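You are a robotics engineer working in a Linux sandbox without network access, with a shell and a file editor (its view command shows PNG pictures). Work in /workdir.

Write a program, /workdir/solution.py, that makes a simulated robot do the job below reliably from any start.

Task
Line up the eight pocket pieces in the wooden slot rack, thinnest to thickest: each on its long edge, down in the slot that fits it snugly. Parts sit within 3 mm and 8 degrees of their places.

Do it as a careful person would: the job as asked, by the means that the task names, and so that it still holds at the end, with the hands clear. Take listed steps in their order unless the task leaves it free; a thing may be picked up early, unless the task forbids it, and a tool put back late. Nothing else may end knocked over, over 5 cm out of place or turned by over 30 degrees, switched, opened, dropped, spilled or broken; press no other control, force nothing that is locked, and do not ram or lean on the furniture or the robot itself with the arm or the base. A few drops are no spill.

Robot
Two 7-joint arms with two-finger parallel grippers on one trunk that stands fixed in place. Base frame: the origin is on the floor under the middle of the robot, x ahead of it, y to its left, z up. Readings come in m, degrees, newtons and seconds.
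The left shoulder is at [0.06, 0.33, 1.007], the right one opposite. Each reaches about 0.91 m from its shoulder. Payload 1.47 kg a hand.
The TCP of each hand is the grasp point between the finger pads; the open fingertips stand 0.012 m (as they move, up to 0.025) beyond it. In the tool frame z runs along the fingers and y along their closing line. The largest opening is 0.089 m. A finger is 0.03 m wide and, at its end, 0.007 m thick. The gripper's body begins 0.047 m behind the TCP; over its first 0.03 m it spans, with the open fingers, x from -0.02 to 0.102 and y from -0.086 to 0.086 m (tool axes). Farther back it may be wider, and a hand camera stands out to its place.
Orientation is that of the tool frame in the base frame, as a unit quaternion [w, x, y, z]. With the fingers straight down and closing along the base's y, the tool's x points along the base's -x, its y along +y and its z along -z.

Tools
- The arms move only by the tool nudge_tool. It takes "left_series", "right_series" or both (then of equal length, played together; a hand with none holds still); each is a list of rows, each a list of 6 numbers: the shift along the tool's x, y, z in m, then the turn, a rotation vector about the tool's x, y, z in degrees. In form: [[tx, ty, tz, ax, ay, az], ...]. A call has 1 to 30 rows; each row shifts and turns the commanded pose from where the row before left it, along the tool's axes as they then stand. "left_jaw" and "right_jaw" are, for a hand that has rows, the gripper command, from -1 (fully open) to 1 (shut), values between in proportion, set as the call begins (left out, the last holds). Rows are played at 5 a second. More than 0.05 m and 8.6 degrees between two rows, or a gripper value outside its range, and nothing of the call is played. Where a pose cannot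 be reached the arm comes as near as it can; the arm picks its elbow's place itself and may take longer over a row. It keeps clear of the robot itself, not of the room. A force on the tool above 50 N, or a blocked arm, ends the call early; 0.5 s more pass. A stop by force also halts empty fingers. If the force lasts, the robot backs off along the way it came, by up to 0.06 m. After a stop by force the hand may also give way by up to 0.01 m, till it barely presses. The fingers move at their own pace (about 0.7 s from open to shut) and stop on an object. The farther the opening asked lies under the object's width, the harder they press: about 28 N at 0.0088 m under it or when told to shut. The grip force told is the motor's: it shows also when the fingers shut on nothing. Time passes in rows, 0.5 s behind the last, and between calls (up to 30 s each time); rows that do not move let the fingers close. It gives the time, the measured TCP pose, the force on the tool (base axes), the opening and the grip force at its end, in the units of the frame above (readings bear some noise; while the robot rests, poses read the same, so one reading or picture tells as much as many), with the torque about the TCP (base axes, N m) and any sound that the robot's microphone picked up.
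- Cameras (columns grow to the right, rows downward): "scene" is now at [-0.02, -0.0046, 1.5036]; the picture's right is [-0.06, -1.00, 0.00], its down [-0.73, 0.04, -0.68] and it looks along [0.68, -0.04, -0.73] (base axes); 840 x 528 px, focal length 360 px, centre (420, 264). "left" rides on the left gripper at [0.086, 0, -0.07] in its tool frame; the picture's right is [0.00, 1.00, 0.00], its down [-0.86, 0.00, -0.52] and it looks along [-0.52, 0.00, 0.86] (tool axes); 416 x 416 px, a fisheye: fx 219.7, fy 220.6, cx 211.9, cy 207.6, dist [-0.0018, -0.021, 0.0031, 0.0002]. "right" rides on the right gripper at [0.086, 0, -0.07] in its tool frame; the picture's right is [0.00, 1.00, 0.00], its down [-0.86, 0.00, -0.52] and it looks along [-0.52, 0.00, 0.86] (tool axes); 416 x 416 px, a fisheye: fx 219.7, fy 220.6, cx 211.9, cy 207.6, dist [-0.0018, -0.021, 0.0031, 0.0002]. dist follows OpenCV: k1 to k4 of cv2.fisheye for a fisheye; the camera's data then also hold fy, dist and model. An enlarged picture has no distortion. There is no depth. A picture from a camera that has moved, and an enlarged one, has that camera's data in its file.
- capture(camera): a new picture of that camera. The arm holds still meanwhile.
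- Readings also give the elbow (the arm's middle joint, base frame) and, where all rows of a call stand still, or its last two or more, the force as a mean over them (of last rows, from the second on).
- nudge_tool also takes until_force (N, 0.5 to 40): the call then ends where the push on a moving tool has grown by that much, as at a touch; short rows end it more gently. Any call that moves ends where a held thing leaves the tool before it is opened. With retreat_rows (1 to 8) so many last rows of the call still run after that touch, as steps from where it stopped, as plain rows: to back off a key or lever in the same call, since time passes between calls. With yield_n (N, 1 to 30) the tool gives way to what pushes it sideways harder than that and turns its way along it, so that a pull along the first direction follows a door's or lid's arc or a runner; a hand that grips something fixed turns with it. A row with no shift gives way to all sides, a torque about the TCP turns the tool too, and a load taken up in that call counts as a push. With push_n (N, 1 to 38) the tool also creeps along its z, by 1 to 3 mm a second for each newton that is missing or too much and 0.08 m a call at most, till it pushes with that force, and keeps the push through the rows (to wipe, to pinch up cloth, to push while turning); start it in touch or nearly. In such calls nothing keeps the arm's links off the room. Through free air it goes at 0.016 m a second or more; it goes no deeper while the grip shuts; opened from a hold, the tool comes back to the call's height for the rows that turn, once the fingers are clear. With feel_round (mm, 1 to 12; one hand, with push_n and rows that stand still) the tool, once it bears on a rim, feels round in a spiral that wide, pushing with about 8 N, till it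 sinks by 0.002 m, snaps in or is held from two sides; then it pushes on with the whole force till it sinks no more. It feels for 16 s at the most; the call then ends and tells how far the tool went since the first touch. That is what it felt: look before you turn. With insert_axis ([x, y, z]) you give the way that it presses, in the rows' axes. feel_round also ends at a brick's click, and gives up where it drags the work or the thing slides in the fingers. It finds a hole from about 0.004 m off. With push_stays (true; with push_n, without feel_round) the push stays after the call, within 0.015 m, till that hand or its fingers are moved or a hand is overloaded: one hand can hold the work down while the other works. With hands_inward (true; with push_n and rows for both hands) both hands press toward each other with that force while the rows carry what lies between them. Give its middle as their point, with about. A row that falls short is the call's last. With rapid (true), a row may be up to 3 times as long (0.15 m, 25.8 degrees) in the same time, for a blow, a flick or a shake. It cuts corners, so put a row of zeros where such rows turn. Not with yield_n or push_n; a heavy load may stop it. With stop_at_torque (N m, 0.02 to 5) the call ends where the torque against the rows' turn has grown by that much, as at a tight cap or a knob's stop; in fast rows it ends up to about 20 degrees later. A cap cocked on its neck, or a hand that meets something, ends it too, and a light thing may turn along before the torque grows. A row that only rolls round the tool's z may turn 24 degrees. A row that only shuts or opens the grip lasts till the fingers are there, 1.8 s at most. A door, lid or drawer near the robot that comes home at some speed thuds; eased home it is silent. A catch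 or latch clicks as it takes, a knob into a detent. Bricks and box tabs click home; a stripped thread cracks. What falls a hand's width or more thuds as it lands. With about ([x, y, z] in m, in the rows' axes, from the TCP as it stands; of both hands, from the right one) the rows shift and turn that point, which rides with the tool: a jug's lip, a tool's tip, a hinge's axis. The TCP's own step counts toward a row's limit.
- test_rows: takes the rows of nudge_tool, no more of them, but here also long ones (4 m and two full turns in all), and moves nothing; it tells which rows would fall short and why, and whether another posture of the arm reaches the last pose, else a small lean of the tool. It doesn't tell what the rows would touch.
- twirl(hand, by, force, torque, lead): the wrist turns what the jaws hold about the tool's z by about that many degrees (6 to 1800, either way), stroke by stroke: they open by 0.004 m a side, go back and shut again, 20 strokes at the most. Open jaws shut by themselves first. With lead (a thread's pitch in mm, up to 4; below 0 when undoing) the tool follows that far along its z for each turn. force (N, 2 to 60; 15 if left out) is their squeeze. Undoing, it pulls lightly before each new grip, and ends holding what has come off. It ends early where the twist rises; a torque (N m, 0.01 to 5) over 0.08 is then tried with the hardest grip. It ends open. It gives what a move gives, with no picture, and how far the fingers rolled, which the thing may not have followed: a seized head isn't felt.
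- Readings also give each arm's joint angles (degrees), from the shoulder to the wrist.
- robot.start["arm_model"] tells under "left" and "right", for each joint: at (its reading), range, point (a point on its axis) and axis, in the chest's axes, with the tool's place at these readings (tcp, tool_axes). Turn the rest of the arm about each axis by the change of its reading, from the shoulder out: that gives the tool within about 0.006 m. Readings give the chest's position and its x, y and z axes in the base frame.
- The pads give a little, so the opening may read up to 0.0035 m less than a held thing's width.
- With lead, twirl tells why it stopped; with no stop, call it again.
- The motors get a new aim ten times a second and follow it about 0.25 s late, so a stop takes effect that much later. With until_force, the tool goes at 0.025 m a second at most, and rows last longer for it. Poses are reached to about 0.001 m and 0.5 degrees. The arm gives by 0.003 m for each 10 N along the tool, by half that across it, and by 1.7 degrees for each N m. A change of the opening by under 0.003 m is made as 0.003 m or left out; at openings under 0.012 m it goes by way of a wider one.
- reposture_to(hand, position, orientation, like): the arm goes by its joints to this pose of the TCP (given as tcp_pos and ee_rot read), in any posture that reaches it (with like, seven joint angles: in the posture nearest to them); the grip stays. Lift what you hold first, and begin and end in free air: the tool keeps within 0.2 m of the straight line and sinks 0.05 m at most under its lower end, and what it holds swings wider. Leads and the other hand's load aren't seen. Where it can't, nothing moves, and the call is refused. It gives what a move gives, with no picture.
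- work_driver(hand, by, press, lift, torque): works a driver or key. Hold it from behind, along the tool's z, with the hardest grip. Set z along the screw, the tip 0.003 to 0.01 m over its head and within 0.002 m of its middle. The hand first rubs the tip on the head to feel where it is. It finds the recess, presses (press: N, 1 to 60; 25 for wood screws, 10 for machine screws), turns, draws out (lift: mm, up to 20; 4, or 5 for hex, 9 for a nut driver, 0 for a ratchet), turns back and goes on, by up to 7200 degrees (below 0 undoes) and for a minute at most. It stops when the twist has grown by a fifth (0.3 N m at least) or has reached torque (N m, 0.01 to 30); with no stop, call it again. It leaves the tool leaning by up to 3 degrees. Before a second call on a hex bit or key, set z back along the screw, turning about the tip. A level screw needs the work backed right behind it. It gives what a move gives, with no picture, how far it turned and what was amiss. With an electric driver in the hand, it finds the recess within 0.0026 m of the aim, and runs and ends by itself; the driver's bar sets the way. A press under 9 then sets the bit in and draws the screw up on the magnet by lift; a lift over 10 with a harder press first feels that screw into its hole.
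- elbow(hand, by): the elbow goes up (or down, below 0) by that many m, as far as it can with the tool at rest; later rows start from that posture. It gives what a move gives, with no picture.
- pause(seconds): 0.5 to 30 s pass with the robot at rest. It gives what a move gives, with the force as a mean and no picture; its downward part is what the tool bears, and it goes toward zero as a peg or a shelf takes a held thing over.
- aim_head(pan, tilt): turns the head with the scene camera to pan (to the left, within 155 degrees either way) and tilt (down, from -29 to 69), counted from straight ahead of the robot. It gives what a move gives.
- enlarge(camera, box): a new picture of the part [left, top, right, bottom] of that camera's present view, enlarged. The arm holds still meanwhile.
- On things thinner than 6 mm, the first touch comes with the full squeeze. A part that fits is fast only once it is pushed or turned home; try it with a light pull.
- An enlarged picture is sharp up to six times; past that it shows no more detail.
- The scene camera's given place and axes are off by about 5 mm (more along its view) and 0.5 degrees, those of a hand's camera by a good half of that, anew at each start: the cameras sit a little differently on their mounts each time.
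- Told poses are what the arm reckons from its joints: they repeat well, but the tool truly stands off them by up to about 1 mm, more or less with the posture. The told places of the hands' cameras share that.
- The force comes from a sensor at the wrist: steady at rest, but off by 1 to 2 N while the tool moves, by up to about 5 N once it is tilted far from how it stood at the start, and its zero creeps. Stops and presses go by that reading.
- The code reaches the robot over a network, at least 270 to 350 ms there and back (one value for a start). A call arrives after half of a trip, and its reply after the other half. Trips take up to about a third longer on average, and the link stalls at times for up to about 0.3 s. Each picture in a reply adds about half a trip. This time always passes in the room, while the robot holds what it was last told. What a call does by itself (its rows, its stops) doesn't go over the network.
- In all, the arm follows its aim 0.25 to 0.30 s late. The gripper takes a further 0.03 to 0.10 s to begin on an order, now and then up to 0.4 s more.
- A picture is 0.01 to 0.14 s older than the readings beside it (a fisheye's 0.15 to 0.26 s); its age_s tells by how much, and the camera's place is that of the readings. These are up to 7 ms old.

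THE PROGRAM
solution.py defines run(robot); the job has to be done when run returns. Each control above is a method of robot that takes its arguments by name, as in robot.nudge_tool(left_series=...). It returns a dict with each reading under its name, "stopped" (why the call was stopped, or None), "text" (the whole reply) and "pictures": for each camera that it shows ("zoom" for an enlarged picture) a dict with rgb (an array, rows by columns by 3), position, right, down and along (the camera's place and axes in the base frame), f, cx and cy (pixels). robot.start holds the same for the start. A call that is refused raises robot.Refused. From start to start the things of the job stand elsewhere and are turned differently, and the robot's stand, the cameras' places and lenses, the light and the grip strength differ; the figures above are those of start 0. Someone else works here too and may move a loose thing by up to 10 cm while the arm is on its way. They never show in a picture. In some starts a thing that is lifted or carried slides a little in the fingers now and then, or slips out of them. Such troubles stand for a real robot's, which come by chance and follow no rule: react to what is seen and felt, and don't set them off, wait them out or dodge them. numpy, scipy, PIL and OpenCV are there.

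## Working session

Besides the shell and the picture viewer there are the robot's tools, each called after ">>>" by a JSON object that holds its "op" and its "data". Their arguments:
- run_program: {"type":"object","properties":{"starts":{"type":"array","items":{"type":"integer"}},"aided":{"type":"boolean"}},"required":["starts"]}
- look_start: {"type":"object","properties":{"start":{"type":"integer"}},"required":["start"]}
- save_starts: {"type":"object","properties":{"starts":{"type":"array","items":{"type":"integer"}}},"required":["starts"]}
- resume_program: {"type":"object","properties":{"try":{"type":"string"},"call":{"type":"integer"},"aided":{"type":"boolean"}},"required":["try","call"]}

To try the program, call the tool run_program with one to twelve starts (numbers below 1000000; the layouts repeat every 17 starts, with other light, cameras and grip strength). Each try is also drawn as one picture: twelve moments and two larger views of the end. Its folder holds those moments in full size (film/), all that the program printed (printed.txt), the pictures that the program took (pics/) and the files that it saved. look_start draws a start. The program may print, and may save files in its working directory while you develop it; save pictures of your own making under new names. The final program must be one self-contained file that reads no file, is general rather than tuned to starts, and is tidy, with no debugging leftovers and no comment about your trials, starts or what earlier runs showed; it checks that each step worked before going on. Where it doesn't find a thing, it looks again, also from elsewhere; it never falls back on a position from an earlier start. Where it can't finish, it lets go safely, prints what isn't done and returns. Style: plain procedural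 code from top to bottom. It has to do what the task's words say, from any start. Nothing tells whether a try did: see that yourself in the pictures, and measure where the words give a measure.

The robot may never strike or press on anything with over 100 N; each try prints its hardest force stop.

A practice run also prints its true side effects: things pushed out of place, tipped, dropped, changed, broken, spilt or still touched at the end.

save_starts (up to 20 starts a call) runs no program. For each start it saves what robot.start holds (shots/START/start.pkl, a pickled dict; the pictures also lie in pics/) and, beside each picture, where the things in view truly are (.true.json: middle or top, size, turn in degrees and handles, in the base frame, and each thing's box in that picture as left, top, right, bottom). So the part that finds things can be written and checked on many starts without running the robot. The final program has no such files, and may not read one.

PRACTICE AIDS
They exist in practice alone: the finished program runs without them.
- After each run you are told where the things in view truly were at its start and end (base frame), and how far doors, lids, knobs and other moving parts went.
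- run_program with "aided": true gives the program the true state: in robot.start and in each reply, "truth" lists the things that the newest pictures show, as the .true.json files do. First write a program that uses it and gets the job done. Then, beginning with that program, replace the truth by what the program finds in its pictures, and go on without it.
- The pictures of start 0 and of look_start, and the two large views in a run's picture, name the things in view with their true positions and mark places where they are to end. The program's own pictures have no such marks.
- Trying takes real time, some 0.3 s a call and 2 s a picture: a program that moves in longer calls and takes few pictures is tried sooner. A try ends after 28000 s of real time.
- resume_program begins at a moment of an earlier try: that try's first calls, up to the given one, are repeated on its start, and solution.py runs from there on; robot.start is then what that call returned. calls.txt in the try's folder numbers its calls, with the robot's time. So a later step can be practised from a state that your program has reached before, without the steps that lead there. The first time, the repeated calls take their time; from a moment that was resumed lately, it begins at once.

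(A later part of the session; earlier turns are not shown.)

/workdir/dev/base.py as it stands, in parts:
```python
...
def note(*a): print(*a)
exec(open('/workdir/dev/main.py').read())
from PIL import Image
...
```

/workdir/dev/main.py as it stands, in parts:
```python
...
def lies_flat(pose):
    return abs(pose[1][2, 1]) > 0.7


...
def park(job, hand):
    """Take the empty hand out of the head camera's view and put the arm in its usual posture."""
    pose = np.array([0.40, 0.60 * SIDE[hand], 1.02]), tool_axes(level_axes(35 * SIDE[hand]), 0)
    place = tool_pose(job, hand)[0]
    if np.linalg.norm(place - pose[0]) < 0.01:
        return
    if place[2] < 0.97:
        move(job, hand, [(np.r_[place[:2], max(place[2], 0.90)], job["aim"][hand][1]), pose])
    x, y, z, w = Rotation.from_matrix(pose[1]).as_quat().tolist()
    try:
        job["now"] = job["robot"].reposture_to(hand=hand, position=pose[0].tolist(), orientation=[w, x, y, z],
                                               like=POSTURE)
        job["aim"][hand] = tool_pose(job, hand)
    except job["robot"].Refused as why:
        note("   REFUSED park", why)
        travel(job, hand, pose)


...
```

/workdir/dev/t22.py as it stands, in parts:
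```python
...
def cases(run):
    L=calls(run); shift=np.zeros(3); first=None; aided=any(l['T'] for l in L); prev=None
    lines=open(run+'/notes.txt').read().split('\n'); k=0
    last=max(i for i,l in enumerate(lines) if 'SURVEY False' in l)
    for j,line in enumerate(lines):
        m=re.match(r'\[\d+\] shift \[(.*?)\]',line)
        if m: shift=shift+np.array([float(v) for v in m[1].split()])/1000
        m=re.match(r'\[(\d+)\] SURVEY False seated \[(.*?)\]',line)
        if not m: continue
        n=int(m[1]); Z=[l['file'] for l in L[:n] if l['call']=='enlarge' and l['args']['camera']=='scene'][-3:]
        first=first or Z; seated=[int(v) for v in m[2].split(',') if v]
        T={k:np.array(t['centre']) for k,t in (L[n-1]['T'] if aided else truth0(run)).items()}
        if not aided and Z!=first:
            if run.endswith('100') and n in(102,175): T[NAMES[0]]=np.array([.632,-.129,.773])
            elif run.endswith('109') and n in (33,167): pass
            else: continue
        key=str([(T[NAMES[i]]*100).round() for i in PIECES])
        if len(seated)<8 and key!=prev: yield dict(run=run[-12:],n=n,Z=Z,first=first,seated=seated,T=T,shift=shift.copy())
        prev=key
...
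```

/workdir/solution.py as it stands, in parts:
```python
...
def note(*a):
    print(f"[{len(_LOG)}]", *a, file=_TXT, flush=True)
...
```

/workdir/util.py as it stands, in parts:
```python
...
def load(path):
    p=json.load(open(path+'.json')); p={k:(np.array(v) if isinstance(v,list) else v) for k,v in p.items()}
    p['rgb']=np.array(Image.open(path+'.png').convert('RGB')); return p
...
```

```bash
cd /workdir && sed -n 800,1250p dev/main.py
```

```text
    return True


def calibrate_over_table(job, hand):
    """Calibrate a hand's camera with the fingertips before different backgrounds, till two results agree."""
    park(job, OTHER[hand])
    (mouth, axes), offsets, pairs = slot_pose(job["rack"], 4), [], []
    for x, y in ((0.08, 0.03), (0.10, 0.05), (0.07, 0.08), (0.09, 0.0), (-0.08, 0.05)):
        travel(job, hand, (mouth + axes @ [x, y * SIDE[hand], 0.12], tool_axes(axes, 40)), OPENING)
        offsets.append(calibrate(job, hand))
        pairs = [(np.linalg.norm((a - b) * [1, 1, 1, 2, 2, 2]), (a + b) / 2) for a, b in combinations(offsets, 2)]
        if any(difference < 0.4 for difference, _ in pairs):
            break
    job["offset"][hand] = min(pairs, key=lambda pair: pair[0])[1]


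# ---------------------------------------------------------------- choosing what to do

def finger_points(hold, foot):
    """Points round the room that the fingers take up as they come down and close."""
    place, axes = hold_pose(hold, foot)
    inner, tip = (hold["width"] + hold["spare"]) / 2, tip_length(hold["width"])
    across = np.outer([-1, 1], [hold["width"] / 2 - 0.002, inner, inner + FINGER_THICK + 0.002]).ravel()
    return place + lattice(np.linspace(-1, 1, 5) * (FINGER_HALF + 0.002), across, [tip, tip - 0.02]) @ axes.T


def can_insert(job, piece, hold):
    return not hold["low"] and not hold["aside"] and reaches(hold, slot_pose(job["rack"], piece))


def can_hand_over(hold):
    return hold["flat"] and hold["width"] == LENGTH and not hold["aside"] and not hold["lean"]


def unpromising(hold, failed):
    """How much a hold that failed speaks against another."""
    same = [hold[key] == failed[key] for key in ("width", "hand", "aside")]
    return 1.1 * same[0] + 0.6 * all(same)


def choose_hold(job, piece, pose, hands=tuple(SIDE)):
    """The best way to take a piece: (cost, hold, pose of its foot), or None where no hand reaches it."""
    flat = lies_flat(pose)
    tall, broad = tallness(piece, flat), tallness(piece, not flat)
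    boxes, best = other_pieces(job, piece), (np.inf,)
    for aside, spare, quarter, hand, lean in product((0, -0.011, 0.011), (0.016, 0.008), range(4), hands, LEANS):
        heading, by_ends = (heading_of(pose[1]) + 90 * quarter + 180) % 360 - 180, quarter % 2 == 1
        foot = pose[0] - UP * tall / 2, level_axes(heading)
        hold = dict(hand=hand, lean=lean, width=LENGTH if by_ends else broad, low=flat or by_ends, flat=flat,
                    aside=aside, spare=spare)
        cost = lean / 100 + abs(heading) / 200 - SIDE[hand] * pose[0][1] + 0.3 * (aside != 0) + 0.3 * (spare < 0.016)
        cost += 2 * (not (can_insert(job, piece, hold) or can_hand_over(hold)))
        cost += sum(unpromising(hold, failed) for failed in job["failed"][piece])
        if cost < best[0] and abs(heading) < 100 and reaches(hold, foot):
            points = finger_points(hold, foot)
            blocked = (points[:, 2] + 0.003 < ground(job, points, boxes)).sum()
            best = min(best, (cost + 3 * min(blocked, 1) + blocked / 4, hold, foot), key=lambda choice: choice[0])
    return best if best[0] < np.inf else None


def next_piece(job, last_hand):
    """Pieces astray on the rack come first, those that need a second hold last. A hand keeps working while it can."""
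    astray = [piece for piece, pose in job["loose"].items() if on_rack(job, pose[0])]
    ranks = []
    for piece, pose in job["loose"].items():
        choice, (mouth, axes) = choose_hold(job, piece, pose), slot_pose(job["rack"], piece)
        slot = mouth + lattice([-0.025, 0, 0.025], [-THICK[piece] / 2, THICK[piece] / 2]) @ axes.T
        covered = any(over(piece_box(other, job["loose"][other]), slot, 0.005).any() for other in astray if other != piece)
        if choice:
            hand = choice[1]["hand"]
            ranks.append((job["tries"][piece] // 3 + 2 * covered, piece not in astray, choice[1]["flat"],
                          not can_insert(job, piece, choice[1]), hand != last_hand, SIDE[hand] * mouth[1], piece, hand))
    return min(ranks)[-2:] if ranks else (None, None)


def inside_work_area(job, points):
    """How far each point lies within the area that the boards and the rack span."""
    corners = np.concatenate([middle + lattice([-1, 1], [-1, 1]) * half @ axes.T
                              for middle, axes, half in [*job["boards"], rack_box(job["rack"])]])
    hull = cv2.convexHull(np.float32(corners[:, :2]))
    return np.array([cv2.pointPolygonTest(hull, point[:2].tolist(), True) for point in points])


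def way_clear(job, piece):
    """A short shift that takes a piece over free ground to where it is easier to grip."""
    place, axes = job["loose"][piece]
    outline, boxes = place + shape_of(piece) @ axes.T, other_pieces(job, piece)

    def cost(shift):
        path = outline + shift * np.linspace(0.25, 1, 4)[:, None, None]
        in_way = (ground(job, path, boxes) > outline[:, 2].min() + 0.004).mean()
        outside = max(0, 0.03 - inside_work_area(job, [place + shift])[0])
        return (choose_hold(job, piece, (place + shift, axes)) or [9])[0] + 30 * in_way + 300 * outside

    return min((0.035 * level_axes(heading)[:, 0] for heading in range(0, 360, 20)), key=cost)


def free_spot(job, piece, hold):
    """A pose on the boards or the table between them to set a held piece down for its next hold, or None."""
    spots = WORK_MIDDLE + lattice(np.arange(-0.2, 0.2, 0.01), np.arange(-0.5, 0.5, 0.01))
    spots = spots[inside_work_area(job, spots) > 0.035]
    boxes, outline, options = other_pieces(job, piece), lattice(np.linspace(-1, 1, 7), np.linspace(-1, 1, 7)), []
    floors, room = ground(job, spots, boxes), np.array([0.050 if hold["low"] else 0.034, 0.032, 0])
    for heading in range(-60, 61, 30):
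        axes = level_axes((heading + 90 * (hold["width"] == LENGTH) + 90) % 180 - 90)
        uneven = sum(weight * (ground(job, spots[:, None] + outline * half @ axes.T, boxes) != floors[:, None]).any(1)
                     for weight, half in ((8, [0.034, 0.02, 0]), (2, room), (1, room + 0.01)))
        for spot, floor, cost in zip(spots, floors, uneven):
            if floor < RACK_Z - 0.01 and cost < 8:
                cost += np.linalg.norm(spot - job["aim"][hold["hand"]][0]) + abs(heading) / 300
                options.append((cost, (np.r_[spot[:2], floor], level_axes(heading)), axes))
    later = [face_hold(hand, piece, lean) for hand in SIDE for lean in LEANS]
    later = [then for then in later if (then["lean"] == 0 if hold["flat"] else can_insert(job, piece, then))]
    best = np.inf, None
    for cost, foot, axes in sorted(options, key=lambda option: option[0])[::3]:
        if cost < best[0] and reaches(hold, foot):
            stretches = [stretch(then["hand"], hold_pose(then, (foot[0], axes))) for then in later]
            cost += 25 * max(0, min(stretches, default=0) - 0.54)
            best = min(best, (cost, foot), key=lambda option: option[0])
    note("  spot", best[0], best[1] and best[1][0] * 1000, best[1] and heading_of(best[1][1]))
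    return best[1]


# ---------------------------------------------------------------- handling a piece

def surroundings(place):
    return place + lattice([-0.06, 0.06], [-0.06, 0.06])


def locate(job, hand, piece):
    """Measure a loose piece from two sides and end above it; gives the hold and its foot, or None."""
    place = job["loose"][piece][0]
    axes = outward_axes(hand, place)
    foot = place + axes @ [0, 0.045 * SIDE[hand], 0.075], axes
    hold = face_hold(hand, piece, 20)
    look = hold_pose(hold if reaches(hold, foot) else face_hold(hand, piece, 40), foot)
    views = []
    for _ in range(4):
        travel(job, hand, look, OPENING)
        views = views[-1:] + [hand_look(job, hand, surroundings(place))]
        if np.linalg.norm(place - seat_pose(job["rack"], piece)[0]) < 0.03 and is_seated(views[-1], job["rack"], piece):
            job["seated"].append(piece)
            del job["loose"][piece]
            return None
        pose = measure_piece(job, views, piece, place)
        if pose is None:
            job["not_at"][piece].append(place)
            return None
        steady = len(views) > 1 and np.linalg.norm(pose[0] - place) < 0.012
        job["loose"][piece], job["last"][piece], place = pose, pose, pose[0]
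        choice = choose_hold(job, piece, pose, [hand])
        if choice is None or steady:
            note("  hold", piece, choice and ("%.2f" % choice[0], choice[1], "%.0f" % heading_of(choice[2][1])))
            return choice and choice[1:]
        look = raised(hold_pose(*choice[1:]), CARRY_Z - min(choice[2][0][2], BOARD_Z))
    return None


def learn_from_gap(job, piece, hold):
    """A wrong finger gap tells that this is another piece, or that the piece does not stand or lie as it seemed to."""
    others = [other for other in job["loose"] if other != piece and holding(job, face_hold(hold["hand"], other, 0))]
    if others:
        job["last"][others[0]] = job["last"].pop(piece)
    elif loaded(job, hold["hand"]):
        job["misread"][piece].append(hold["flat"])


def pick(job, piece, hold, foot):
    """Take the piece and lift it to the carrying height. Tells whether it is held."""
    hand, gap, goal = hold["hand"], hold["width"] + hold["spare"], hold_pose(hold, foot)
    above = raised(goal, max(0.04, CARRY_Z - foot[0][2]))
    if not move(job, hand, [above], gap=gap) and not travel(job, hand, above):
        return False
    down = move(job, hand, [raised(goal, -0.012 if hold["low"] else 0)], step=0.005, until_force=5)
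    short = tool_pose(job, hand)[0][2] - goal[0][2]
    if not down and short < (tallness(piece, hold["flat"]) / 2 if hold["low"] else 0.004):
        down = lift(job, hand, 0.001 + tip_length(hold["width"]) - tip_length(gap))
    if down:
        grip(job, hand, 0)
    note("  pick", piece, down, "%.1f" % (short * 1000), job["now"][hand + "_finger_gap"], job["now"][hand + "_contact_force"])
    if down and not holding(job, hold):
        job["not_at"][piece].append(foot[0])
        learn_from_gap(job, piece, hold)
        grip(job, hand, gap)
    move(job, hand, [(np.r_[job["aim"][hand][0][:2], above[0][2]], above[1])], step=0.02)
    return loaded(job, hand) and holding(job, hold)


def drag_clear(job, hand, piece):
    """Press lightly with the shut fingers on a piece that cannot be gripped where it is, and drag it aside."""
    (place, axes), shift = job["loose"][piece], way_clear(job, piece)
    top = place + tallness(piece, lies_flat((place, axes))) / 2 * UP
    hold, foot = dict(face_hold(hand, piece, 0), width=0, low=True), (top, level_axes((heading_of(axes) + 90) % 180 - 90))
    if not reaches(hold, foot):
        hold, foot = dict(hold, lean=LEANS[-1]), (top, outward_axes(hand, place))
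    touch = hold_pose(hold, foot)
    if travel(job, hand, raised(touch, 0.05), gap=0):
        if not move(job, hand, [raised(touch, -0.008)], step=0.005, until_force=4):
            pressed = raised(job["aim"][hand], -0.002)
            note("  DRAG", piece, shift * 1000, "%.1f" % ((pressed[0][2] - touch[0][2]) * 1000), job["now"][hand + "_contact_force"])
            move(job, hand, [pressed, (pressed[0] + shift, pressed[1])], step=0.005, until_force=20)
            note("  dragged", job["now"][hand + "_contact_force"], job["now"]["stopped"])
            job["last"][piece] = place + shift, axes
        lift(job, hand, 0.06)


def carry(job, hold, foot):
    """Take the held piece to the carrying height above a pose. Tells whether it got there, still held."""
    pose = hold_pose(hold, (np.r_[foot[0][:2], CARRY_Z], foot[1]))
    return travel(job, hold["hand"], pose, step=0.03) and holding(job, hold)


def hand_over(job, piece, hold):
    """Pass a lying piece, held by its ends, to the other hand, which takes it by its faces. Gives the hold then."""
    giver, taker = hold["hand"], OTHER[hold["hand"]]
    middle = np.array([min(job["rack"][0][0], 0.66), 0, 0.875])
    given = level_axes(90 * SIDE[giver]) @ turn([0, 45, 0])
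    taken = turn([45 * SIDE[giver], 0, 0])
    new_hold = face_hold(taker, piece, 0)
    foot = middle - taken[:, 2] * HEIGHT[piece] / 2
    give, take = hold_pose(hold, (middle - given[:, 2] * THICK[piece] / 2, given)), hold_pose(new_hold, (foot, taken))
    ready = take[0] - 0.05 * take[1][:, 2], take[1]
    if not (travel(job, giver, give, step=0.03) and travel(job, taker, ready, THICK[piece] + 0.02)):
        return hold
    if holding(job, hold) and move(job, taker, [take], step=0.005, until_force=6):
        grip(job, taker, 0)
    note("  pass", job["now"][giver + "_finger_gap"], job["now"][taker + "_finger_gap"], job["now"][taker + "_contact_force"], job["now"]["stopped"])
    if not holding(job, new_hold):
        if loaded(job, taker):
            job["misread"][piece].append(True)
        grip(job, taker, THICK[piece] + 0.02)
        move(job, taker, [ready], step=0.02)
        return hold
    grip(job, giver, OPENING)
    move(job, giver, [(give[0] - 0.06 * give[1][:, 2], give[1])], step=0.02)
    return new_hold


def held_boxes(job, piece, hold, foot):
    """The boxes of the fingers and of the piece between them."""
    place, axes = tool_pose(job, hold["hand"])
    return [(place - 0.03 * axes[:, 2], axes, np.array([0.018, THICK[piece] / 2 + 0.012, 0.055])),
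            piece_box(piece, (np.r_[foot[0][:2], CARRY_Z + HEIGHT[piece] / 2], foot[1]))]


def aim_at_slot(job, piece, hold):
    """Measure the slot from just above it, following the rack if it has been moved. Tells whether it is known."""
    hand = hold["hand"]
    for _ in range(4):
        mouth, axes = slot_pose(job["rack"], piece)
        foot = mouth - (0.025 + 0.00035 * hold["lean"]) * axes[:, 0], axes
        if not (can_insert(job, piece, hold) and carry(job, hold, foot)):
            return False
        view = hand_look(job, hand, mouth + lattice([-0.06, 0.05], [-0.055, 0.055]) @ axes.T)
        rack, share = fit_rack(view, job["rack"], other_pieces(job, piece) + held_boxes(job, piece, hold, foot), [1, 1, 20])
        if share > 0.6:
            job["rack"] = rack
            return True
        lift(job, hand, 0.05)
        measure_rack(job, hand, held_boxes(job, piece, hold, foot)[:1])
    return False


def insert(job, piece, hold):
    """Lower the held piece to the bottom of its slot. Tells whether it went in."""
    hand, (mouth, axes) = hold["hand"], slot_pose(job["rack"], piece)
    entry, bottom = (hold_pose(hold, (mouth + depth * axes[:, 2], axes)) for depth in (0.008, -SLOT_DEPTH))
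    move(job, hand, [raised(entry, 0.024), entry], step=0.015)
    for _ in range(3):
        place, tool = tool_pose(job, hand)
        off = axes.T @ (place - entry[0] + 0.03 * (tool[:, 2] - entry[1][:, 2]))
        note("  mouth", off * 1000, turn_between(entry[1], tool))
        if abs(off[1]) < 0.0004 and np.linalg.norm(turn_between(entry[1], tool)) < 0.6:
            break
        job["aim"][hand] = place, tool
        move(job, hand, [entry])

    def short():
        return tool_pose(job, hand)[0][2] - bottom[0][2]

    def on_rim():
        return holding(job, hold) and 0.007 < short() < SLOT_DEPTH + 0.010

    if holding(job, hold):
        move(job, hand, [raised(bottom, -0.010)], step=0.003, until_force=6)
    note("  down", axes.T @ (tool_pose(job, hand)[0] - bottom[0]) * 1000, job["now"][hand + "_contact_force"])
    if on_rim():
        move(job, hand, [raised(bottom, -0.010)], step=0.003, until_force=10)
        note("  down", axes.T @ (tool_pose(job, hand)[0] - bottom[0]) * 1000, job["now"][hand + "_contact_force"])
    if on_rim():
        job["now"] = job["robot"].nudge_tool(**{hand + "_series": [[0] * 6]}, push_n=10, feel_round=4,
                                             insert_axis=(-bottom[1].T @ axes[:, 2]).tolist())
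        job["aim"][hand] = tool_pose(job, hand)
        note("  FEEL", axes.T @ (tool_pose(job, hand)[0] - bottom[0]) * 1000, job["now"]["stopped"])
        if not job["now"]["stopped"]:
            move(job, hand, [raised(job["aim"][hand], -0.006)], step=0.002, until_force=2)
            note("  down", axes.T @ (tool_pose(job, hand)[0] - bottom[0]) * 1000, job["now"][hand + "_contact_force"])
    return holding(job, hold) and -0.007 < short() < 0.0085


def let_go(job, hand):
    grip(job, hand, job["now"][hand + "_finger_gap"] + 0.012)
    lift(job, hand, 0.06)


def release(job, hand):
    """If the hand holds anything, lower it till it rests and let go of it."""
    if loaded(job, hand):
        place, axes = job["aim"][hand]
        move(job, hand, [(np.r_[place[:2], TABLE_Z], axes)], step=0.004, until_force=4)
        note("  set down", tool_pose(job, hand)[0] * 1000, job["now"][hand + "_contact_force"])
        let_go(job, hand)


def set_down(job, piece, hold, foot):
    """Put the held piece down at a free spot, or else where it came from."""
    foot = free_spot(job, piece, hold) or foot
    if carry(job, hold, foot):
        roll = [90 * hold["flat"], 0, 0]
        axes = foot[1] @ level_axes(90 * (hold["width"] == LENGTH)) @ turn(roll)
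        job["last"][piece] = raised((foot[0], axes), tallness(piece, hold["flat"]) / 2)
    release(job, hold["hand"])


def place_piece(job, hand, piece):
    """Bring a loose piece into its slot, or else a step nearer to that. Tells whether it is seated."""
    found = locate(job, hand, piece)
    if found is None:
        return piece in job["seated"]
    hold, foot = found
    astray = on_rack(job, foot[0])
    if len(job["failed"][piece]) >= (4 if astray else 2):
        job["failed"][piece] = []
        drag_clear(job, hand, piece)
        return False
    if not pick(job, piece, hold, foot):
        job["failed"][piece].append(hold)
        return False
    job["failed"][piece], job["not_at"][piece] = [], []
    del job["loose"][piece], job["last"][piece]
    if can_hand_over(hold) and not astray:
        hold = hand_over(job, piece, hold)
        hand = hold["hand"]
        park(job, OTHER[hand])
    for _ in range(2):
        if not aim_at_slot(job, piece, hold):
            break
        if insert(job, piece, hold):
            let_go(job, hand)
            if is_seated(hand_look(job, hand, surroundings(seat_pose(job["rack"], piece)[0])), job["rack"], piece):
                job["seated"].append(piece)
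            return piece in job["seated"]
        lift(job, hand, 0.02)
    if loaded(job, hand):
        set_down(job, piece, hold, foot)
    return False


# ---------------------------------------------------------------- the job

def place_pieces(job, hand):
    """Seat the surveyed pieces one after another, till all are in or one goes amiss."""
    for side in (OTHER[hand], hand):
        if not job["offset"][side].any():
            calibrate_over_table(job, side)
    if not (job["rack_measured"] or look_at_rack(job, hand)):
        return
    piece, hand = next_piece(job, hand)
    while piece is not None:
        note("PIECE", piece, hand, "t=%.0f" % job["now"]["clock"])
        park(job, OTHER[hand])
        job["tries"][piece] += 1
        if not place_piece(job, hand, piece):
            return
        piece, hand = next_piece(job, hand)


def run(robot):
    job = dict(robot=robot, now=robot.start, boards=[], rack=None, rack_measured=False, seated=[], loose={},
               last={}, gains={camera: np.ones(3) for camera in ("scene", *SIDE)},
               tries=[0 for _ in PIECES], failed=[[] for _ in PIECES], not_at=[[] for _ in PIECES],
               misread=[[] for _ in PIECES],
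               offset={hand: np.zeros(6) for hand in SIDE}, scene_shift=np.zeros(3),
               lens={hand: as_view(robot.start["pictures"][hand]) for hand in SIDE})
    job["aim"] = {hand: tool_pose(job, hand) for hand in SIDE}
    robot.aim_head(pan=0, tilt=48)
    job["lens"]["scene"] = as_view(robot.capture(camera="scene")["pictures"]["scene"])

    # Each round begins with a survey. After rounds that gained nothing, it is made from elsewhere.
    most, idle = 0, 0
    while idle < 18:
        try:
            if survey(job, from_above=idle % 4 == 3):
                if len(job["seated"]) == len(PIECES):
                    break
                place_pieces(job, "right" if idle % 2 else "left")
        except robot.Refused as reason:
            print("A move was refused:", reason)
        for hand in SIDE:
            release(job, hand)
        if len(job["seated"]) == most == len(PIECES):
            break
        idle = 0 if len(job["seated"]) > most else idle + 1
        most = max(most, len(job["seated"]))

    for hand in SIDE:
        park(job, hand)
    missing = [name for piece, name in enumerate(NAMES) if piece not in job["seated"]]
    print("Not in its slot: " + ", ".join(missing) if missing else "All eight pieces stand in their slots.")
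```

```bash
cd /workdir && cat dev/mk.sh dev/tail.py dev/inject.py dev/inject2.py dev/b.sh; ls runs | tail -30
```

```text
#!/bin/sh
cd /workdir && cat dev/main.py dev/tail.py $1 > solution.py && python -m py_compile solution.py

import pickle as _pk
np.set_printoptions(precision=2, suppress=True, linewidth=250)
_LOG, _TXT = [], open("notes.txt", "w")
def note(*a):
    print(f"[{len(_LOG)}]", *a, file=_TXT, flush=True)
class _Proxy:
    def __init__(s, r): s.r, s.start, s.Refused = r, r.start, r.Refused
    def __getattr__(s, n):
        f = getattr(s.r, n)
        def call(**k):
            out = f(**k)
            _LOG.append(dict(call=n, args=k, out={a: b for a, b in out.items() if a not in ("pictures", "arm_model")}, pics=list(out.get("pictures", {}))))
            extra = [l for l in out["text"].split("\n") if not l.startswith(("left_", "right_", "chest", "head", "clock", "taken", "stopped in row")) and "allow a turn" not in l and "f, cx" not in l]
            if extra and n != "test_rows": note("   TEXT", n, extra)
            return out
        return call
_run = run
def run(robot):
    try: _run(_Proxy(robot))
    finally: _pk.dump(_LOG, open("log.pkl", "wb"))

_aim_at_slot, _done, _rng = aim_at_slot, set(), None
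def aim_at_slot(job, piece, hold):
    global _rng, DROP
    if _rng is None:
        _rng = np.random.default_rng(int(job["robot"].start["pictures"]["scene"]["rgb"].sum()) % 100000)
        DROP = _rng.choice(8, 4, replace=False)
    if piece in DROP and piece not in _done:
        _done.add(piece)
        hand = hold["hand"]; place, axes = job["aim"][hand]
        goal = hold_pose(hold, (np.r_[slot_pose(job["rack"], piece)[0][:2], CARRY_Z], slot_pose(job["rack"], piece)[1]))
        f = _rng.uniform(0.0, 1.0)
        if can_insert(job, piece, hold):
            move(job, hand, [(place + f * (goal[0] - place), axes @ turn([_rng.choice([-6, 6]), 0, 0]))])
        grip(job, hand, 0.05)
        note("INJECTED DROP", piece, f)
        return False
    return _aim_at_slot(job, piece, hold)

_carry, _done, _rng = carry, {}, None
def carry(job, hold, foot):
    """drop the piece while moving, at a random point of the way"""
    global _rng, DROP
    if _rng is None:
        _rng = np.random.default_rng(int(job["robot"].start["pictures"]["scene"]["rgb"].sum()) % 100000)
        DROP = _rng.choice(8, 4, replace=False)
    piece = [p for p in PIECES if p not in job["loose"] and p not in job["seated"]]
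    piece = piece[0] if len(piece) == 1 else None
    if piece in DROP and piece not in _done:
        _done[piece] = 1
        hand = hold["hand"]; place, axes = job["aim"][hand]
        goal = hold_pose(hold, (np.r_[foot[0][:2], CARRY_Z], foot[1]))
        f = _rng.uniform(0.0, 1.0)
        at = lambda f: (place + f * (goal[0] - place), axes @ turn(f * turn_between(axes, goal[1])))
        move(job, hand, [at(f)], step=0.03)
        d = np.linalg.norm(goal[0] - place)
        move(job, hand, [at(min(1, f + 0.07 / max(d, 0.07)))], step=0.02, gap=hold["width"] + 0.02)
        note("INJECTED DROP", piece, f)
        return False
    return _carry(job, hold, foot)
#!/bin/sh
python /workdir/dev/brief.py "$@" | grep -v "^\[[0-9]*\][0-9] [a-z]* t=[0-9]*$" | sed 's/\]\([0-9]\) \([lr]\)[a-z]* t=[0-9]* m([^)]*) m([^)]*) h([^)]*) p([^)]*) DROP/]\1 DROP/' | grep -v "^\[[0-9]*\][0-9] DROP S[0-9]$"
017_start29
017_start4
017_start5
017_start8
018_start100
018_start101
018_start102
018_start103
018_start104
018_start105
018_start106
018_start107
018_start108
018_start109
018_start110
018_start111
019_start100
019_start109
019_start112
019_start113
019_start114
019_start115
019_start116
019_start122
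019_start124
019_start126
020_start15
020_start29
020_start4
020_start5
```

```bash
cd /workdir && cat > dev/final.py <<'EOF'
"""Build the clean solution.py from dev/main.py (drops the note lines)."""
import re, sys, ast
src = open("/workdir/dev/main.py").read()
out = []
for line in src.split("\n"):
    s = line.strip()
    if s.startswith("note(") or re.match(r"if .*: note\(", s):
        continue
    out.append(line.replace("Refused as why:", "Refused:"))
text = "\n".join(out)
ast.parse(text)
assert "note(" not in text
open(sys.argv[1] if len(sys.argv) > 1 else "/workdir/solution.py", "w").write(text)
print("lines", len(out), "long:", [(i + 1, len(l)) for i, l in enumerate(out) if len(l) > 120])
EOF
python dev/final.py dev/clean.py; python -m pyflakes dev/clean.py 2>&1 | head
cat > dev/inject3.py <<'EOF'

_place_piece, _done3 = place_piece, set()
def place_piece(job, hand, piece):
    rng = np.random.default_rng(int(job["robot"].start["pictures"]["scene"]["rgb"].sum()) % 100000)
    if piece in rng.choice(8, 4, replace=False) and piece not in _done3:
        _done3.add(piece)
        job["failed"][piece] = [dict(width=-1, hand="x", aside=0)] * 4
        note("FORCED DRAG", piece, job["loose"][piece][0] * 1000, lies_flat(job["loose"][piece]))
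    return _place_piece(job, hand, piece)
EOF
dev/mk.sh dev/inject3.py && echo built
```

```text
lines 1185 long: [(414, 127), (856, 123), (978, 122), (1037, 124)]
python3.13: No module named pyflakes
built
```

>>> {"op": "run_program", "data": {"starts": [4,29,15], "aided": true}}

```text
start 4: the program ran to its end; ended at 464 s after 220 calls; force stops 0; side effects: none; picture: runs/021_start4/film.png
truly, at the start (base frame, m): slot rack middle [0.661, 0.037, 0.775], turned -93.0 degrees; bottle opener middle [0.565, -0.295, 0.781], turned -82.0 degrees; key finder middle [0.654, 0.394, 0.783], turned -99.0 degrees; keyring light middle [0.655, -0.205, 0.781], turned 82.0 degrees; pocket loupe middle [0.559, 0.309, 0.783], turned -83.0 degrees; pocket compass middle [0.564, 0.399, 0.784], turned 91.0 degrees; pill case middle [0.655, -0.295, 0.782], turned -99.0 degrees; pocket tape measure middle [0.565, -0.205, 0.785], turned -87.0 degrees; pocket level middle [0.649, 0.304, 0.781], turned -97.0 degrees; line-up parts board middle [0.61, -0.25, 0.764], turned -90.0 degrees; line-up parts board middle [0.606, 0.352, 0.764], turned -93.0 degrees
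truly, at the end (base frame, m): slot rack middle [0.661, 0.037, 0.775], turned -93.0 degrees; bottle opener middle [0.676, 0.177, 0.791], turned -93.0 degrees; key finder middle [0.673, 0.144, 0.793], turned -93.0 degrees; keyring light middle [0.672, 0.108, 0.791], turned -93.0 degrees; pocket loupe middle [0.67, 0.072, 0.793], turned -93.0 degrees; pocket compass middle [0.668, 0.033, 0.794], turned 87.0 degrees; pill case middle [0.665, -0.008, 0.792], turned -93.0 degrees; pocket tape measure middle [0.665, -0.051, 0.795], turned -93.0 degrees; pocket level middle [0.663, -0.096, 0.791], turned -93.0 degrees; line-up parts board middle [0.607, 0.352, 0.764], turned -93.0 degrees
truly, parts that move: carabiner gate turns from 0 (shut) to 32 (open) degrees: -0 at the start, -0 to -0 on the way, -0 at the end; lifting lever turns from 0 (shut) to 38 (open) degrees: -0 at the start, -0 to -0 on the way, -0 at the end; gauge plunger slides from 0 (shut) to 30 (open) mm: -0 at the start, -0 to -0 on the way, -0 at the end; tare key slides from 0 (shut) to 2 (open) mm: -0 at the start, -0 to -0 on the way, -0 at the end; scale power key slides from 0 (shut) to 2 (open) mm: -0 at the start, -0 to -0 on the way, -0 at the end; orange pen thumb slider slides from 0 (shut) to 8 (open) mm: 0 at the start, 0 to 0 on the way, 0 at the end; white pen thumb slider slides from 0 (shut) to 8 (open) mm: 0 at the start, 0 to 0 on the way, 0 at the end; fob light button slides from 0 (shut) to 2 (open) mm: -0 at the start, -0 to -0 on the way, -0 at the end
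All eight pieces stand in their slots.

start 29: the program ran to its end; ended at 426 s after 203 calls; force stops 0; side effects: none; picture: runs/021_start29/film.png
truly, at the start (base frame, m): slot rack middle [0.609, 0.01, 0.775], turned -86.0 degrees; bottle opener middle [0.548, -0.333, 0.781], turned -82.0 degrees; key finder middle [0.643, 0.377, 0.783], turned -99.0 degrees; keyring light middle [0.637, -0.242, 0.781], turned 82.0 degrees; pocket loupe middle [0.549, 0.292, 0.783], turned -83.0 degrees; pocket compass middle [0.553, 0.382, 0.784], turned 91.0 degrees; pill case middle [0.638, -0.332, 0.782], turned -99.0 degrees; pocket tape measure middle [0.547, -0.243, 0.785], turned -87.0 degrees; pocket level middle [0.639, 0.287, 0.781], turned -97.0 degrees; line-up parts board middle [0.596, 0.335, 0.764], turned -93.0 degrees; line-up parts board middle [0.593, -0.287, 0.764], turned -90.0 degrees
truly, at the end (base frame, m): slot rack middle [0.609, 0.01, 0.775], turned -86.0 degrees; bottle opener middle [0.608, 0.151, 0.791], turned -86.0 degrees; key finder middle [0.611, 0.118, 0.793], turned -86.0 degrees; keyring light middle [0.612, 0.082, 0.791], turned 94.0 degrees; pocket loupe middle [0.616, 0.046, 0.793], turned -86.0 degrees; pocket compass middle [0.618, 0.007, 0.794], turned 94.0 degrees; pill case middle [0.619, -0.034, 0.792], turned -86.0 degrees; pocket tape measure middle [0.623, -0.077, 0.795], turned -86.0 degrees; pocket level middle [0.627, -0.122, 0.791], turned -87.0 degrees; line-up parts board middle [0.596, 0.335, 0.764], turned -93.0 degrees; line-up parts board middle [0.592, -0.287, 0.764], turned -90.0 degrees
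truly, parts that move: carabiner gate turns from 0 (shut) to 32 (open) degrees: -0 at the start, -0 to -0 on the way, -0 at the end; lifting lever turns from 0 (shut) to 38 (open) degrees: -0 at the start, -0 to -0 on the way, -0 at the end; tare key slides from 0 (shut) to 2 (open) mm: -0 at the start, -0 to -0 on the way, -0 at the end; scale power key slides from 0 (shut) to 2 (open) mm: -0 at the start, -0 to -0 on the way, -0 at the end; fob light button slides from 0 (shut) to 2 (open) mm: -0 at the start, -0 to -0 on the way, -0 at the end
All eight pieces stand in their slots.

start 15: the program ran to its end; ended at 586 s after 269 calls; force stops 0; side effects: none; picture: runs/021_start15/film.png
truly, at the start (base frame, m): slot rack middle [0.739, 0.041, 0.775], turned -86.0 degrees; bottle opener middle [0.638, -0.327, 0.781], turned -81.0 degrees; key finder middle [0.744, 0.402, 0.783], turned -86.0 degrees; keyring light middle [0.726, -0.236, 0.781], turned 83.0 degrees; pocket loupe middle [0.671, 0.297, 0.783], turned -70.0 degrees; pocket compass middle [0.655, 0.386, 0.784], turned 104.0 degrees; pill case middle [0.728, -0.326, 0.782], turned -98.0 degrees; pocket tape measure middle [0.636, -0.237, 0.785], turned -86.0 degrees; pocket level middle [0.76, 0.313, 0.781], turned -84.0 degrees
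truly, at the end (base frame, m): slot rack middle [0.739, 0.041, 0.775], turned -86.0 degrees; bottle opener middle [0.737, 0.181, 0.791], turned -86.0 degrees; key finder middle [0.739, 0.149, 0.793], turned 94.0 degrees; keyring light middle [0.741, 0.114, 0.791], turned 94.0 degrees; pocket loupe middle [0.745, 0.077, 0.793], turned -86.0 degrees; pocket compass middle [0.748, 0.039, 0.794], turned 94.0 degrees; pill case middle [0.749, -0.002, 0.792], turned -86.0 degrees; pocket tape measure middle [0.752, -0.045, 0.795], turned -86.0 degrees; pocket level middle [0.755, -0.09, 0.791], turned -86.0 degrees
truly, parts that move: carabiner gate turns from 0 (shut) to 32 (open) degrees: -0 at the start, -0 to -0 on the way, -0 at the end; lifting lever turns from 0 (shut) to 38 (open) degrees: -0 at the start, -0 to -0 on the way, -0 at the end; gauge plunger slides from 0 (shut) to 30 (open) mm: -0 at the start, -0 to -0 on the way, -0 at the end; tare key slides from 0 (shut) to 2 (open) mm: -0 at the start, -0 to -0 on the way, -0 at the end; scale power key slides from 0 (shut) to 2 (open) mm: -0 at the start, -0 to -0 on the way, -0 at the end; orange pen thumb slider slides from 0 (shut) to 8 (open) mm: 0 at the start, 0 to 0 on the way, 0 at the end; fob light button slides from 0 (shut) to 2 (open) mm: -0 at the start, -0 to -0 on the way, -0 at the end
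All eight pieces stand in their slots.
```

```bash
cd /workdir && for r in 021_start4 021_start29 021_start15; do echo == $r; grep -E "FORCED|DRAG|dragged|SURVEY|PIECE|pick|NOT ARR|REFUSED|TEXT" runs/$r/notes.txt | cut -c1-330 | grep -v "TEXT" | sed 's/SURVEY False seated/SV/' | cut -c1-260; done
```

```text
== 021_start4
[7] SV [] {0: ([570, -296, 781], 'up'), 1: ([658, 406, 783], 'up'), 2: ([661, -204, 782], 'up'), 3: ([563, 318, 783], 'up'), 4: ([565, 409, 784], 'up'), 5: ([660, -295, 782], 'up'), 6: ([569, -203, 785], 'up'), 7: ([653, 315, 782], 'up')}
[19] PIECE 7 left t=48
[26]   pick 7 True -0.5 0.0221 [-0.3, -0.2, 0.4]
[37] PIECE 4 left t=82
[44]   pick 4 True 0.6 0.016 [-0.4, -0.3, 0.4]
[53] PIECE 3 left t=113
[53] FORCED DRAG 3 [557.71 313.52 783.  ] False
[59]   DRAG 3 [ 6.08 34.47  0.  ] -2.4 [-0.6, 0.1, 0.7]
[60]   dragged [-0.2, 0.0, -0.1] None
[66] SV [7, 4] {0: ([564, -300, 781], 'up'), 1: ([652, 402, 783], 'up'), 2: ([655, -208, 782], 'up'), 3: ([565, 343, 783], 'up'), 5: ([656, -301, 782], 'up'), 6: ([565, -209, 785], 'up')}
[66] PIECE 3 left t=136
[73]   pick 3 True -0.8 0.014 [0.1, 0.1, 0.1]
[81] PIECE 1 left t=174
[81] FORCED DRAG 1 [651.96 401.84 783.  ] False
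[87]   DRAG 1 [-17.5   30.31   0.  ] -2.3 [-0.7, 0.0, 0.6]
[88]   dragged [-0.4, -0.1, 0.0] None
[94] SV [7, 4, 3] {0: ([564, -300, 781], 'up'), 1: ([637, 425, 783], 'up'), 2: ([655, -208, 782], 'up'), 5: ([656, -301, 782], 'up'), 6: ([565, -209, 785], 'up')}
[94] PIECE 1 left t=196
[101]   pick 1 True 0.2 0.0101 [-0.1, -0.1, 0.3]
[109] PIECE 0 right t=234
[118]   pick 0 True -0.1 0.0081 [0.2, -0.3, 0.7]
[128] PIECE 2 right t=273
[128] FORCED DRAG 2 [ 655.36 -208.35  781.5 ] False
[134]   DRAG 2 [ -6.08 -34.47   0.  ] -1.7 [0.3, -0.4, 0.6]
[135]   dragged [0.0, 0.1, 0.0] None
[141] SV [7, 4, 3, 1, 0] {2: ([654, -229, 774], 'flat'), 5: ([656, -301, 782], 'up'), 6: ([565, -209, 785], 'up')}
[141] PIECE 5 right t=299
[141] FORCED DRAG 5 [ 656.4  -301.48  782.5 ] False
[147]   DRAG 5 [-26.81 -22.5    0.  ] -2.3 [-0.3, -0.1, 1.0]
[148]   dragged [0.2, -0.1, 0.0] None
[154] SV [7, 4, 3, 1, 0] {2: ([654, -229, 774], 'flat'), 5: ([656, -301, 782], 'up'), 6: ([565, -209, 785], 'up')}
[154] PIECE 5 right t=330
[161]   pick 5 True -0.2 0.0179 [0.3, -0.2, 0.6]
[172] PIECE 6 right t=372
[179]   pick 6 True 0.4 0.0199 [0.1, -0.2, 0.2]
[190] PIECE 2 right t=400
[198]   pick 2 True -2.8 0.058 [-0.1, -0.2, 0.1]
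[220] SV [7, 4, 3, 1, 0, 5, 6, 2] {}
== 021_start29
[7] SV [] {0: ([544, -332, 781], 'up'), 1: ([642, 374, 783], 'up'), 2: ([633, -244, 782], 'up'), 3: ([547, 289, 783], 'up'), 4: ([551, 377, 784], 'up'), 5: ([635, -331, 783], 'up'), 6: ([545, -243, 785], 'up'), 7: ([635, 283, 782], 'up')}
[19] PIECE 7 left t=48
[19] FORCED DRAG 7 [640.16 285.93 781.5 ] False
[25]   DRAG 7 [ 6.08 34.47  0.  ] -3.2 [0.0, -0.3, 0.5]
[26]   dragged [0.2, -0.4, -0.2] None
[32] SV [] {0: ([550, -330, 781], 'up'), 1: ([646, 376, 783], 'up'), 2: ([637, -240, 782], 'up'), 3: ([551, 291, 783], 'up'), 4: ([557, 381, 784], 'up'), 5: ([639, -329, 783], 'up'), 6: ([549, -241, 785], 'up'), 7: ([646, 322, 782], 'up')}
[32] PIECE 0 right t=73
[39]   pick 0 True 0.3 0.0081 [-0.3, 0.2, 1.0]
[47] PIECE 2 right t=115
[54]   pick 2 True -0.4 0.0123 [0.0, 0.0, 0.5]
[62] PIECE 5 right t=142
[62] FORCED DRAG 5 [ 638.57 -329.26  782.5 ] False
[68]   DRAG 5 [-32.89 -11.97   0.  ] -2.6 [-0.4, 0.0, 1.2]
[69]   dragged [-0.1, -0.4, 0.1] None
[75] SV [0, 2] {1: ([646, 376, 783], 'up'), 3: ([551, 291, 783], 'up'), 4: ([557, 381, 784], 'up'), 5: ([639, -329, 783], 'up'), 6: ([549, -241, 785], 'up'), 7: ([646, 322, 782], 'up')}
[75] PIECE 7 left t=164
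[82]   pick 7 True 0.5 0.0221 [0.2, -0.2, 0.2]
[93] PIECE 4 left t=207
[100]   pick 4 True 0.3 0.016 [0.3, -0.6, -0.1]
[108] PIECE 3 left t=235
[108] FORCED DRAG 3 [550.72 290.66 783.  ] False
[114]   DRAG 3 [ 6.08 34.47  0.  ] -3.1 [-0.5, -0.6, 0.3]
[115]   dragged [-0.2, -0.5, -0.3] None
[121] SV [0, 2, 7, 4] {1: ([646, 376, 783], 'up'), 3: ([556, 326, 783], 'up'), 5: ([639, -329, 783], 'up'), 6: ([549, -241, 785], 'up')}
[121] PIECE 3 left t=258
[128]   pick 3 True 0.2 0.014 [0.2, -0.2, -0.3]
[136] PIECE 1 left t=297
[136] FORCED DRAG 1 [646.06 376.07 783.  ] False
[142]   DRAG 1 [-26.81  22.5    0.  ] -3.0 [0.1, -0.4, -0.3]
[143]   dragged [-0.2, -0.3, -0.7] None
[149] SV [0, 2, 7, 4, 3] {1: ([617, 400, 783], 'up'), 5: ([639, -329, 783], 'up'), 6: ([549, -241, 785], 'up')}
[149] PIECE 1 left t=318
[156]   pick 1 True 0.9 0.0101 [-0.3, -0.3, -0.3]
[166] PIECE 5 right t=356
[175]   pick 5 True 0.1 0.0179 [0.0, -0.1, 0.8]
[183] PIECE 6 right t=392
[190]   pick 6 True -0.3 0.0199 [-0.1, 0.4, 1.0]
[203] SV [0, 2, 7, 4, 3, 1, 5, 6] {}
== 021_start15
[7] SV [] {0: ([632, -318, 781], 'up'), 1: ([733, 402, 783], 'up'), 2: ([717, -228, 782], 'up'), 3: ([662, 299, 783], 'up'), 4: ([647, 385, 784], 'up'), 5: ([720, -317, 782], 'up'), 6: ([630, -229, 785], 'up'), 7: ([749, 315, 782], 'up')}
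[8]    NOT ARRIVED right [ 3.22 -2.96  1.8 ] [-0.28  0.13  0.12] None
[20] PIECE 7 left t=50
[27]   pick 7 True -0.0 0.0218 [0.0, -0.3, -0.3]
[35] PIECE 4 left t=79
[42]   pick 4 True 0.2 0.0159 [0.1, -0.4, 0.2]
[52] PIECE 3 left t=108
[52] FORCED DRAG 3 [670.24 295.55 783.  ] False
[58]   DRAG 3 [ 6.08 34.47  0.  ] -2.7 [-0.6, -0.4, 0.7]
[59]   dragged [-0.2, -0.8, 0.1] None
[65] SV [7, 4] {0: ([640, -322, 781], 'up'), 1: ([741, 398, 783], 'up'), 2: ([727, -232, 782], 'up'), 3: ([677, 331, 783], 'up'), 5: ([728, -319, 782], 'up'), 6: ([638, -233, 785], 'up')}
[65] PIECE 3 left t=132
[72]   pick 3 True 0.1 0.0141 [-0.6, -0.7, -0.3]
[80] PIECE 1 left t=172
[80] FORCED DRAG 1 [741.43 397.88 783.  ] False
[86]   DRAG 1 [-32.89  11.97   0.  ] -2.7 [0.0, -0.7, 0.0]
[87]   dragged [0.2, -0.6, -0.6] None
[93] SV [7, 4, 3] {0: ([739, 428, 772], 'flat'), 1: ([710, 415, 783], 'up'), 2: ([727, -232, 782], 'up'), 5: ([728, -319, 782], 'up'), 6: ([638, -233, 785], 'up')}
[93] PIECE 1 left t=195
[101]   pick 1 True -2.5 0.0562 [0.1, -0.6, -0.5]
[111] SV [7, 4, 3] {0: ([640, -322, 781], 'up'), 1: ([661, 367, 773], 'flat'), 2: ([727, -232, 782], 'up'), 5: ([728, -319, 782], 'up'), 6: ([638, -233, 785], 'up')}
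[111] PIECE 2 right t=241
[118]   pick 2 True -0.1 0.0118 [-0.6, 0.8, -0.3]
[131] PIECE 5 right t=291
[131] FORCED DRAG 5 [ 728.04 -319.36  782.5 ] False
[137]   DRAG 5 [-32.89 -11.97   0.  ] -2.6 [-0.6, 1.2, -0.1]
[138]   dragged [-0.9, 1.3, 1.5] None
[144] SV [7, 4, 3, 2] {0: ([640, -322, 781], 'up'), 1: ([661, 367, 773], 'flat'), 5: ([695, -337, 782], 'up'), 6: ([638, -233, 785], 'up')}
[144] PIECE 5 right t=314
[151]   pick 5 True 0.4 0.0181 [-0.4, 0.9, -0.3]
[162] PIECE 6 right t=355
[169]   pick 6 True 0.8 0.02 [-0.3, 0.5, -0.2]
[177] PIECE 0 right t=381
[177] FORCED DRAG 0 [ 639.95 -322.01  781.  ] False
[183]   DRAG 0 [ 32.89 -11.97   0.  ] -2.4 [0.0, 0.9, 0.9]
[184]   dragged [-0.6, 0.3, 0.0] None
[190] SV [7, 4, 3, 2, 5, 6] {0: ([671, -338, 781], 'up'), 1: ([661, 367, 773], 'flat')}
[190] PIECE 0 right t=402
[197]   pick 0 True -0.7 0.0081 [-0.9, 0.2, 0.1]
[207] SV [7, 4, 3, 2, 5, 6] {0: ([620, -130, 773], 'up'), 1: ([661, 367, 773], 'flat')}
[207] PIECE 0 left t=442
[214]   pick 0 True -1.0 0.0081 [0.3, -1.1, -0.7]
[223] PIECE 1 left t=484
[231]   pick 1 True -2.7 0.0581 [0.0, -1.2, -0.8]
[249] SV [7, 4, 3, 2, 5, 6, 0] {1: ([639, -17, 775], 'up')}
[249] PIECE 1 left t=541
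[256]   pick 1 True -0.8 0.01 [-0.2, -1.0, -0.8]
[269] SV [7, 4, 3, 2, 5, 6, 0, 1] {}
```

```bash
cd /workdir && python - <<'EOF'
import pickle, numpy as np
np.set_printoptions(precision=2, suppress=True, linewidth=200)
for run, ks in (("021_start4", (59, 147)), ("021_start29", (68, 25))):
    L = pickle.load(open(f"runs/{run}/log.pkl", "rb"))
    for k in ks:
        for i in range(k - 2, k + 2):
            e = L[i]; o = e["out"]
            hand = "left" if "left_series" in e["args"] else "right"
            rows = np.array(e["args"].get(hand + "_series", [[0]*6]))
            print(run, i, e["call"], hand, len(rows), rows[:, :3].sum(0) * 1000, np.array(o[hand + "_tcp_pos"]) * 1000, o[hand + "_contact_force"], o[hand + "_finger_gap"], o["stopped"], o["clock"])
        print()
EOF
```

```text
021_start4 57 nudge_tool left 2 [ 0.06 -1.98 -7.55] [559.  308.5 873. ] [-0.3, 0.3, -0.2] 0.0 None 124.0
021_start4 58 nudge_tool left 12 [ 0.2  -0.09 58.  ] [559.4 308.8 822.6] [-0.6, 0.1, 0.7] 0.0 stopped in row 12 (left hand): the force on the tool changed by as much as was asked; the commanded pose now lies on the row's line, as far along as the tool got 127.4
021_start4 59 nudge_tool left 9 [ 10.43 -33.41   2.05] [565.2 343.9 820.4] [-0.2, 0.0, -0.1] 0.0 None 130.1
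021_start4 60 nudge_tool left 3 [ -0.11  -0.13 -60.  ] [564.8 343.4 880.5] [-0.3, -0.3, 0.4] 0.0 None 131.6

021_start4 145 nudge_tool right 3 [ 4.25 -0.4  -3.25] [ 656.9 -295.4  872.8] [0.4, 0.1, -0.2] 0.0 None 317.9
021_start4 146 nudge_tool right 12 [-0.11  0.29 58.32] [ 657.2 -296.2  821.7] [-0.3, -0.1, 1.0] 0.0 stopped in row 12 (right hand): the force on the tool changed by as much as was asked; the commanded pose now lies on the row's line, as far along as the tool got 321.3
021_start4 147 nudge_tool right 9 [-22.66  26.67   1.95] [ 630.  -318.2  819.5] [0.2, -0.1, 0.0] 0.0 None 324.0
021_start4 148 nudge_tool right 4 [ -0.01  -0.17 -60.  ] [ 630.  -317.9  880. ] [0.0, 0.0, -0.1] 0.0 None 325.7

021_start29 66 nudge_tool right 2 [ 0.16  0.81 -6.05] [ 638.8 -332.8  872.7] [-0.2, 0.2, 0.1] 0.0 None 152.2
021_start29 67 nudge_tool right 12 [-0.15 -0.09 58.28] [ 638.9 -332.2  821.4] [-0.4, 0.0, 1.2] 0.0 stopped in row 12 (right hand): the force on the tool changed by as much as was asked; the commanded pose now lies on the row's line, as far along as the tool got 155.5
021_start29 68 nudge_tool right 9 [-30.49  17.18   2.06] [ 606.2 -344.3  818.8] [-0.1, -0.4, 0.1] 0.0 None 158.2
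021_start29 69 nudge_tool right 3 [  0.   0. -60.] [ 605.5 -344.1  879.3] [0.0, 0.0, -0.2] 0.0 None 159.7

021_start29 23 nudge_tool left 4 [ 8.43 -0.19  1.47] [639.8 287.8 870.4] [0.2, -0.2, -0.1] 0.0 None 60.2
021_start29 24 nudge_tool left 12 [-0.04  0.19 58.16] [639.8 287.8 818.8] [0.0, -0.3, 0.5] 0.0 stopped in row 12 (left hand): the force on the tool changed by as much as was asked; the commanded pose now lies on the row's line, as far along as the tool got 63.6
021_start29 25 nudge_tool left 9 [  1.56 -34.96   2.07] [646.3 322.5 816.4] [0.2, -0.4, -0.2] 0.0 None 66.4
021_start29 26 nudge_tool left 4 [ -0.01  -0.12 -60.  ] [646.5 323.4 877.2] [0.5, -0.4, -0.1] 0.0 None 68.1
```

```bash
cd /workdir && sed -n 64,72p runs/021_start29/calls.txt | cut -c1-200; sed -n 22,28p runs/021_start29/calls.txt | cut -c1-200
```

```text
64 146.7 s enlarge
65 149.2 s nudge_tool
66 149.5 s enlarge
67 152.2 s nudge_tool
68 155.5 s nudge_tool
69 158.2 s nudge_tool
70 159.7 s nudge_tool
71 162.6 s nudge_tool
72 163.8 s reposture_to
22 56.7 s nudge_tool
23 57.0 s enlarge
24 60.2 s nudge_tool
25 63.6 s nudge_tool
26 66.4 s nudge_tool
27 68.1 s nudge_tool
28 71.2 s nudge_tool
```

```bash
cd /workdir && cat > solution.py <<'EOF'
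import numpy as np, cv2
from scipy.spatial.transform import Rotation
def run(robot):
    def show(tag, r):
        print(tag, np.array(r["right_tcp_pos"]) * 1000, r["right_contact_force"], r["right_finger_gap"], r["stopped"])
    show("start", robot.start)
    w, x, y, z = robot.start["right_ee_rot"]
    R = Rotation.from_quat([x, y, z, w]).as_matrix()
    for k in range(3):
        r = robot.nudge_tool(right_series=[[0, 0, 0.001, 0, 0, 0], [0] * 6, [0] * 6])
        show("down", r)
    robot.enlarge(camera="right", box=[140, 100, 290, 250])
    d = R.T @ np.array([-0.0329, -0.012, 0]) / 7
    r = robot.nudge_tool(right_series=[[*d, 0, 0, 0]] * 7, push_n=3)
    show("drag", r)
    print(r["text"])
    robot.enlarge(camera="right", box=[140, 100, 290, 250])
    r = robot.nudge_tool(right_series=[[0, 0, -0.02, 0, 0, 0]] * 3)
    robot.enlarge(camera="right", box=[140, 100, 290, 250])
EOF
```

```text
(no output)
```

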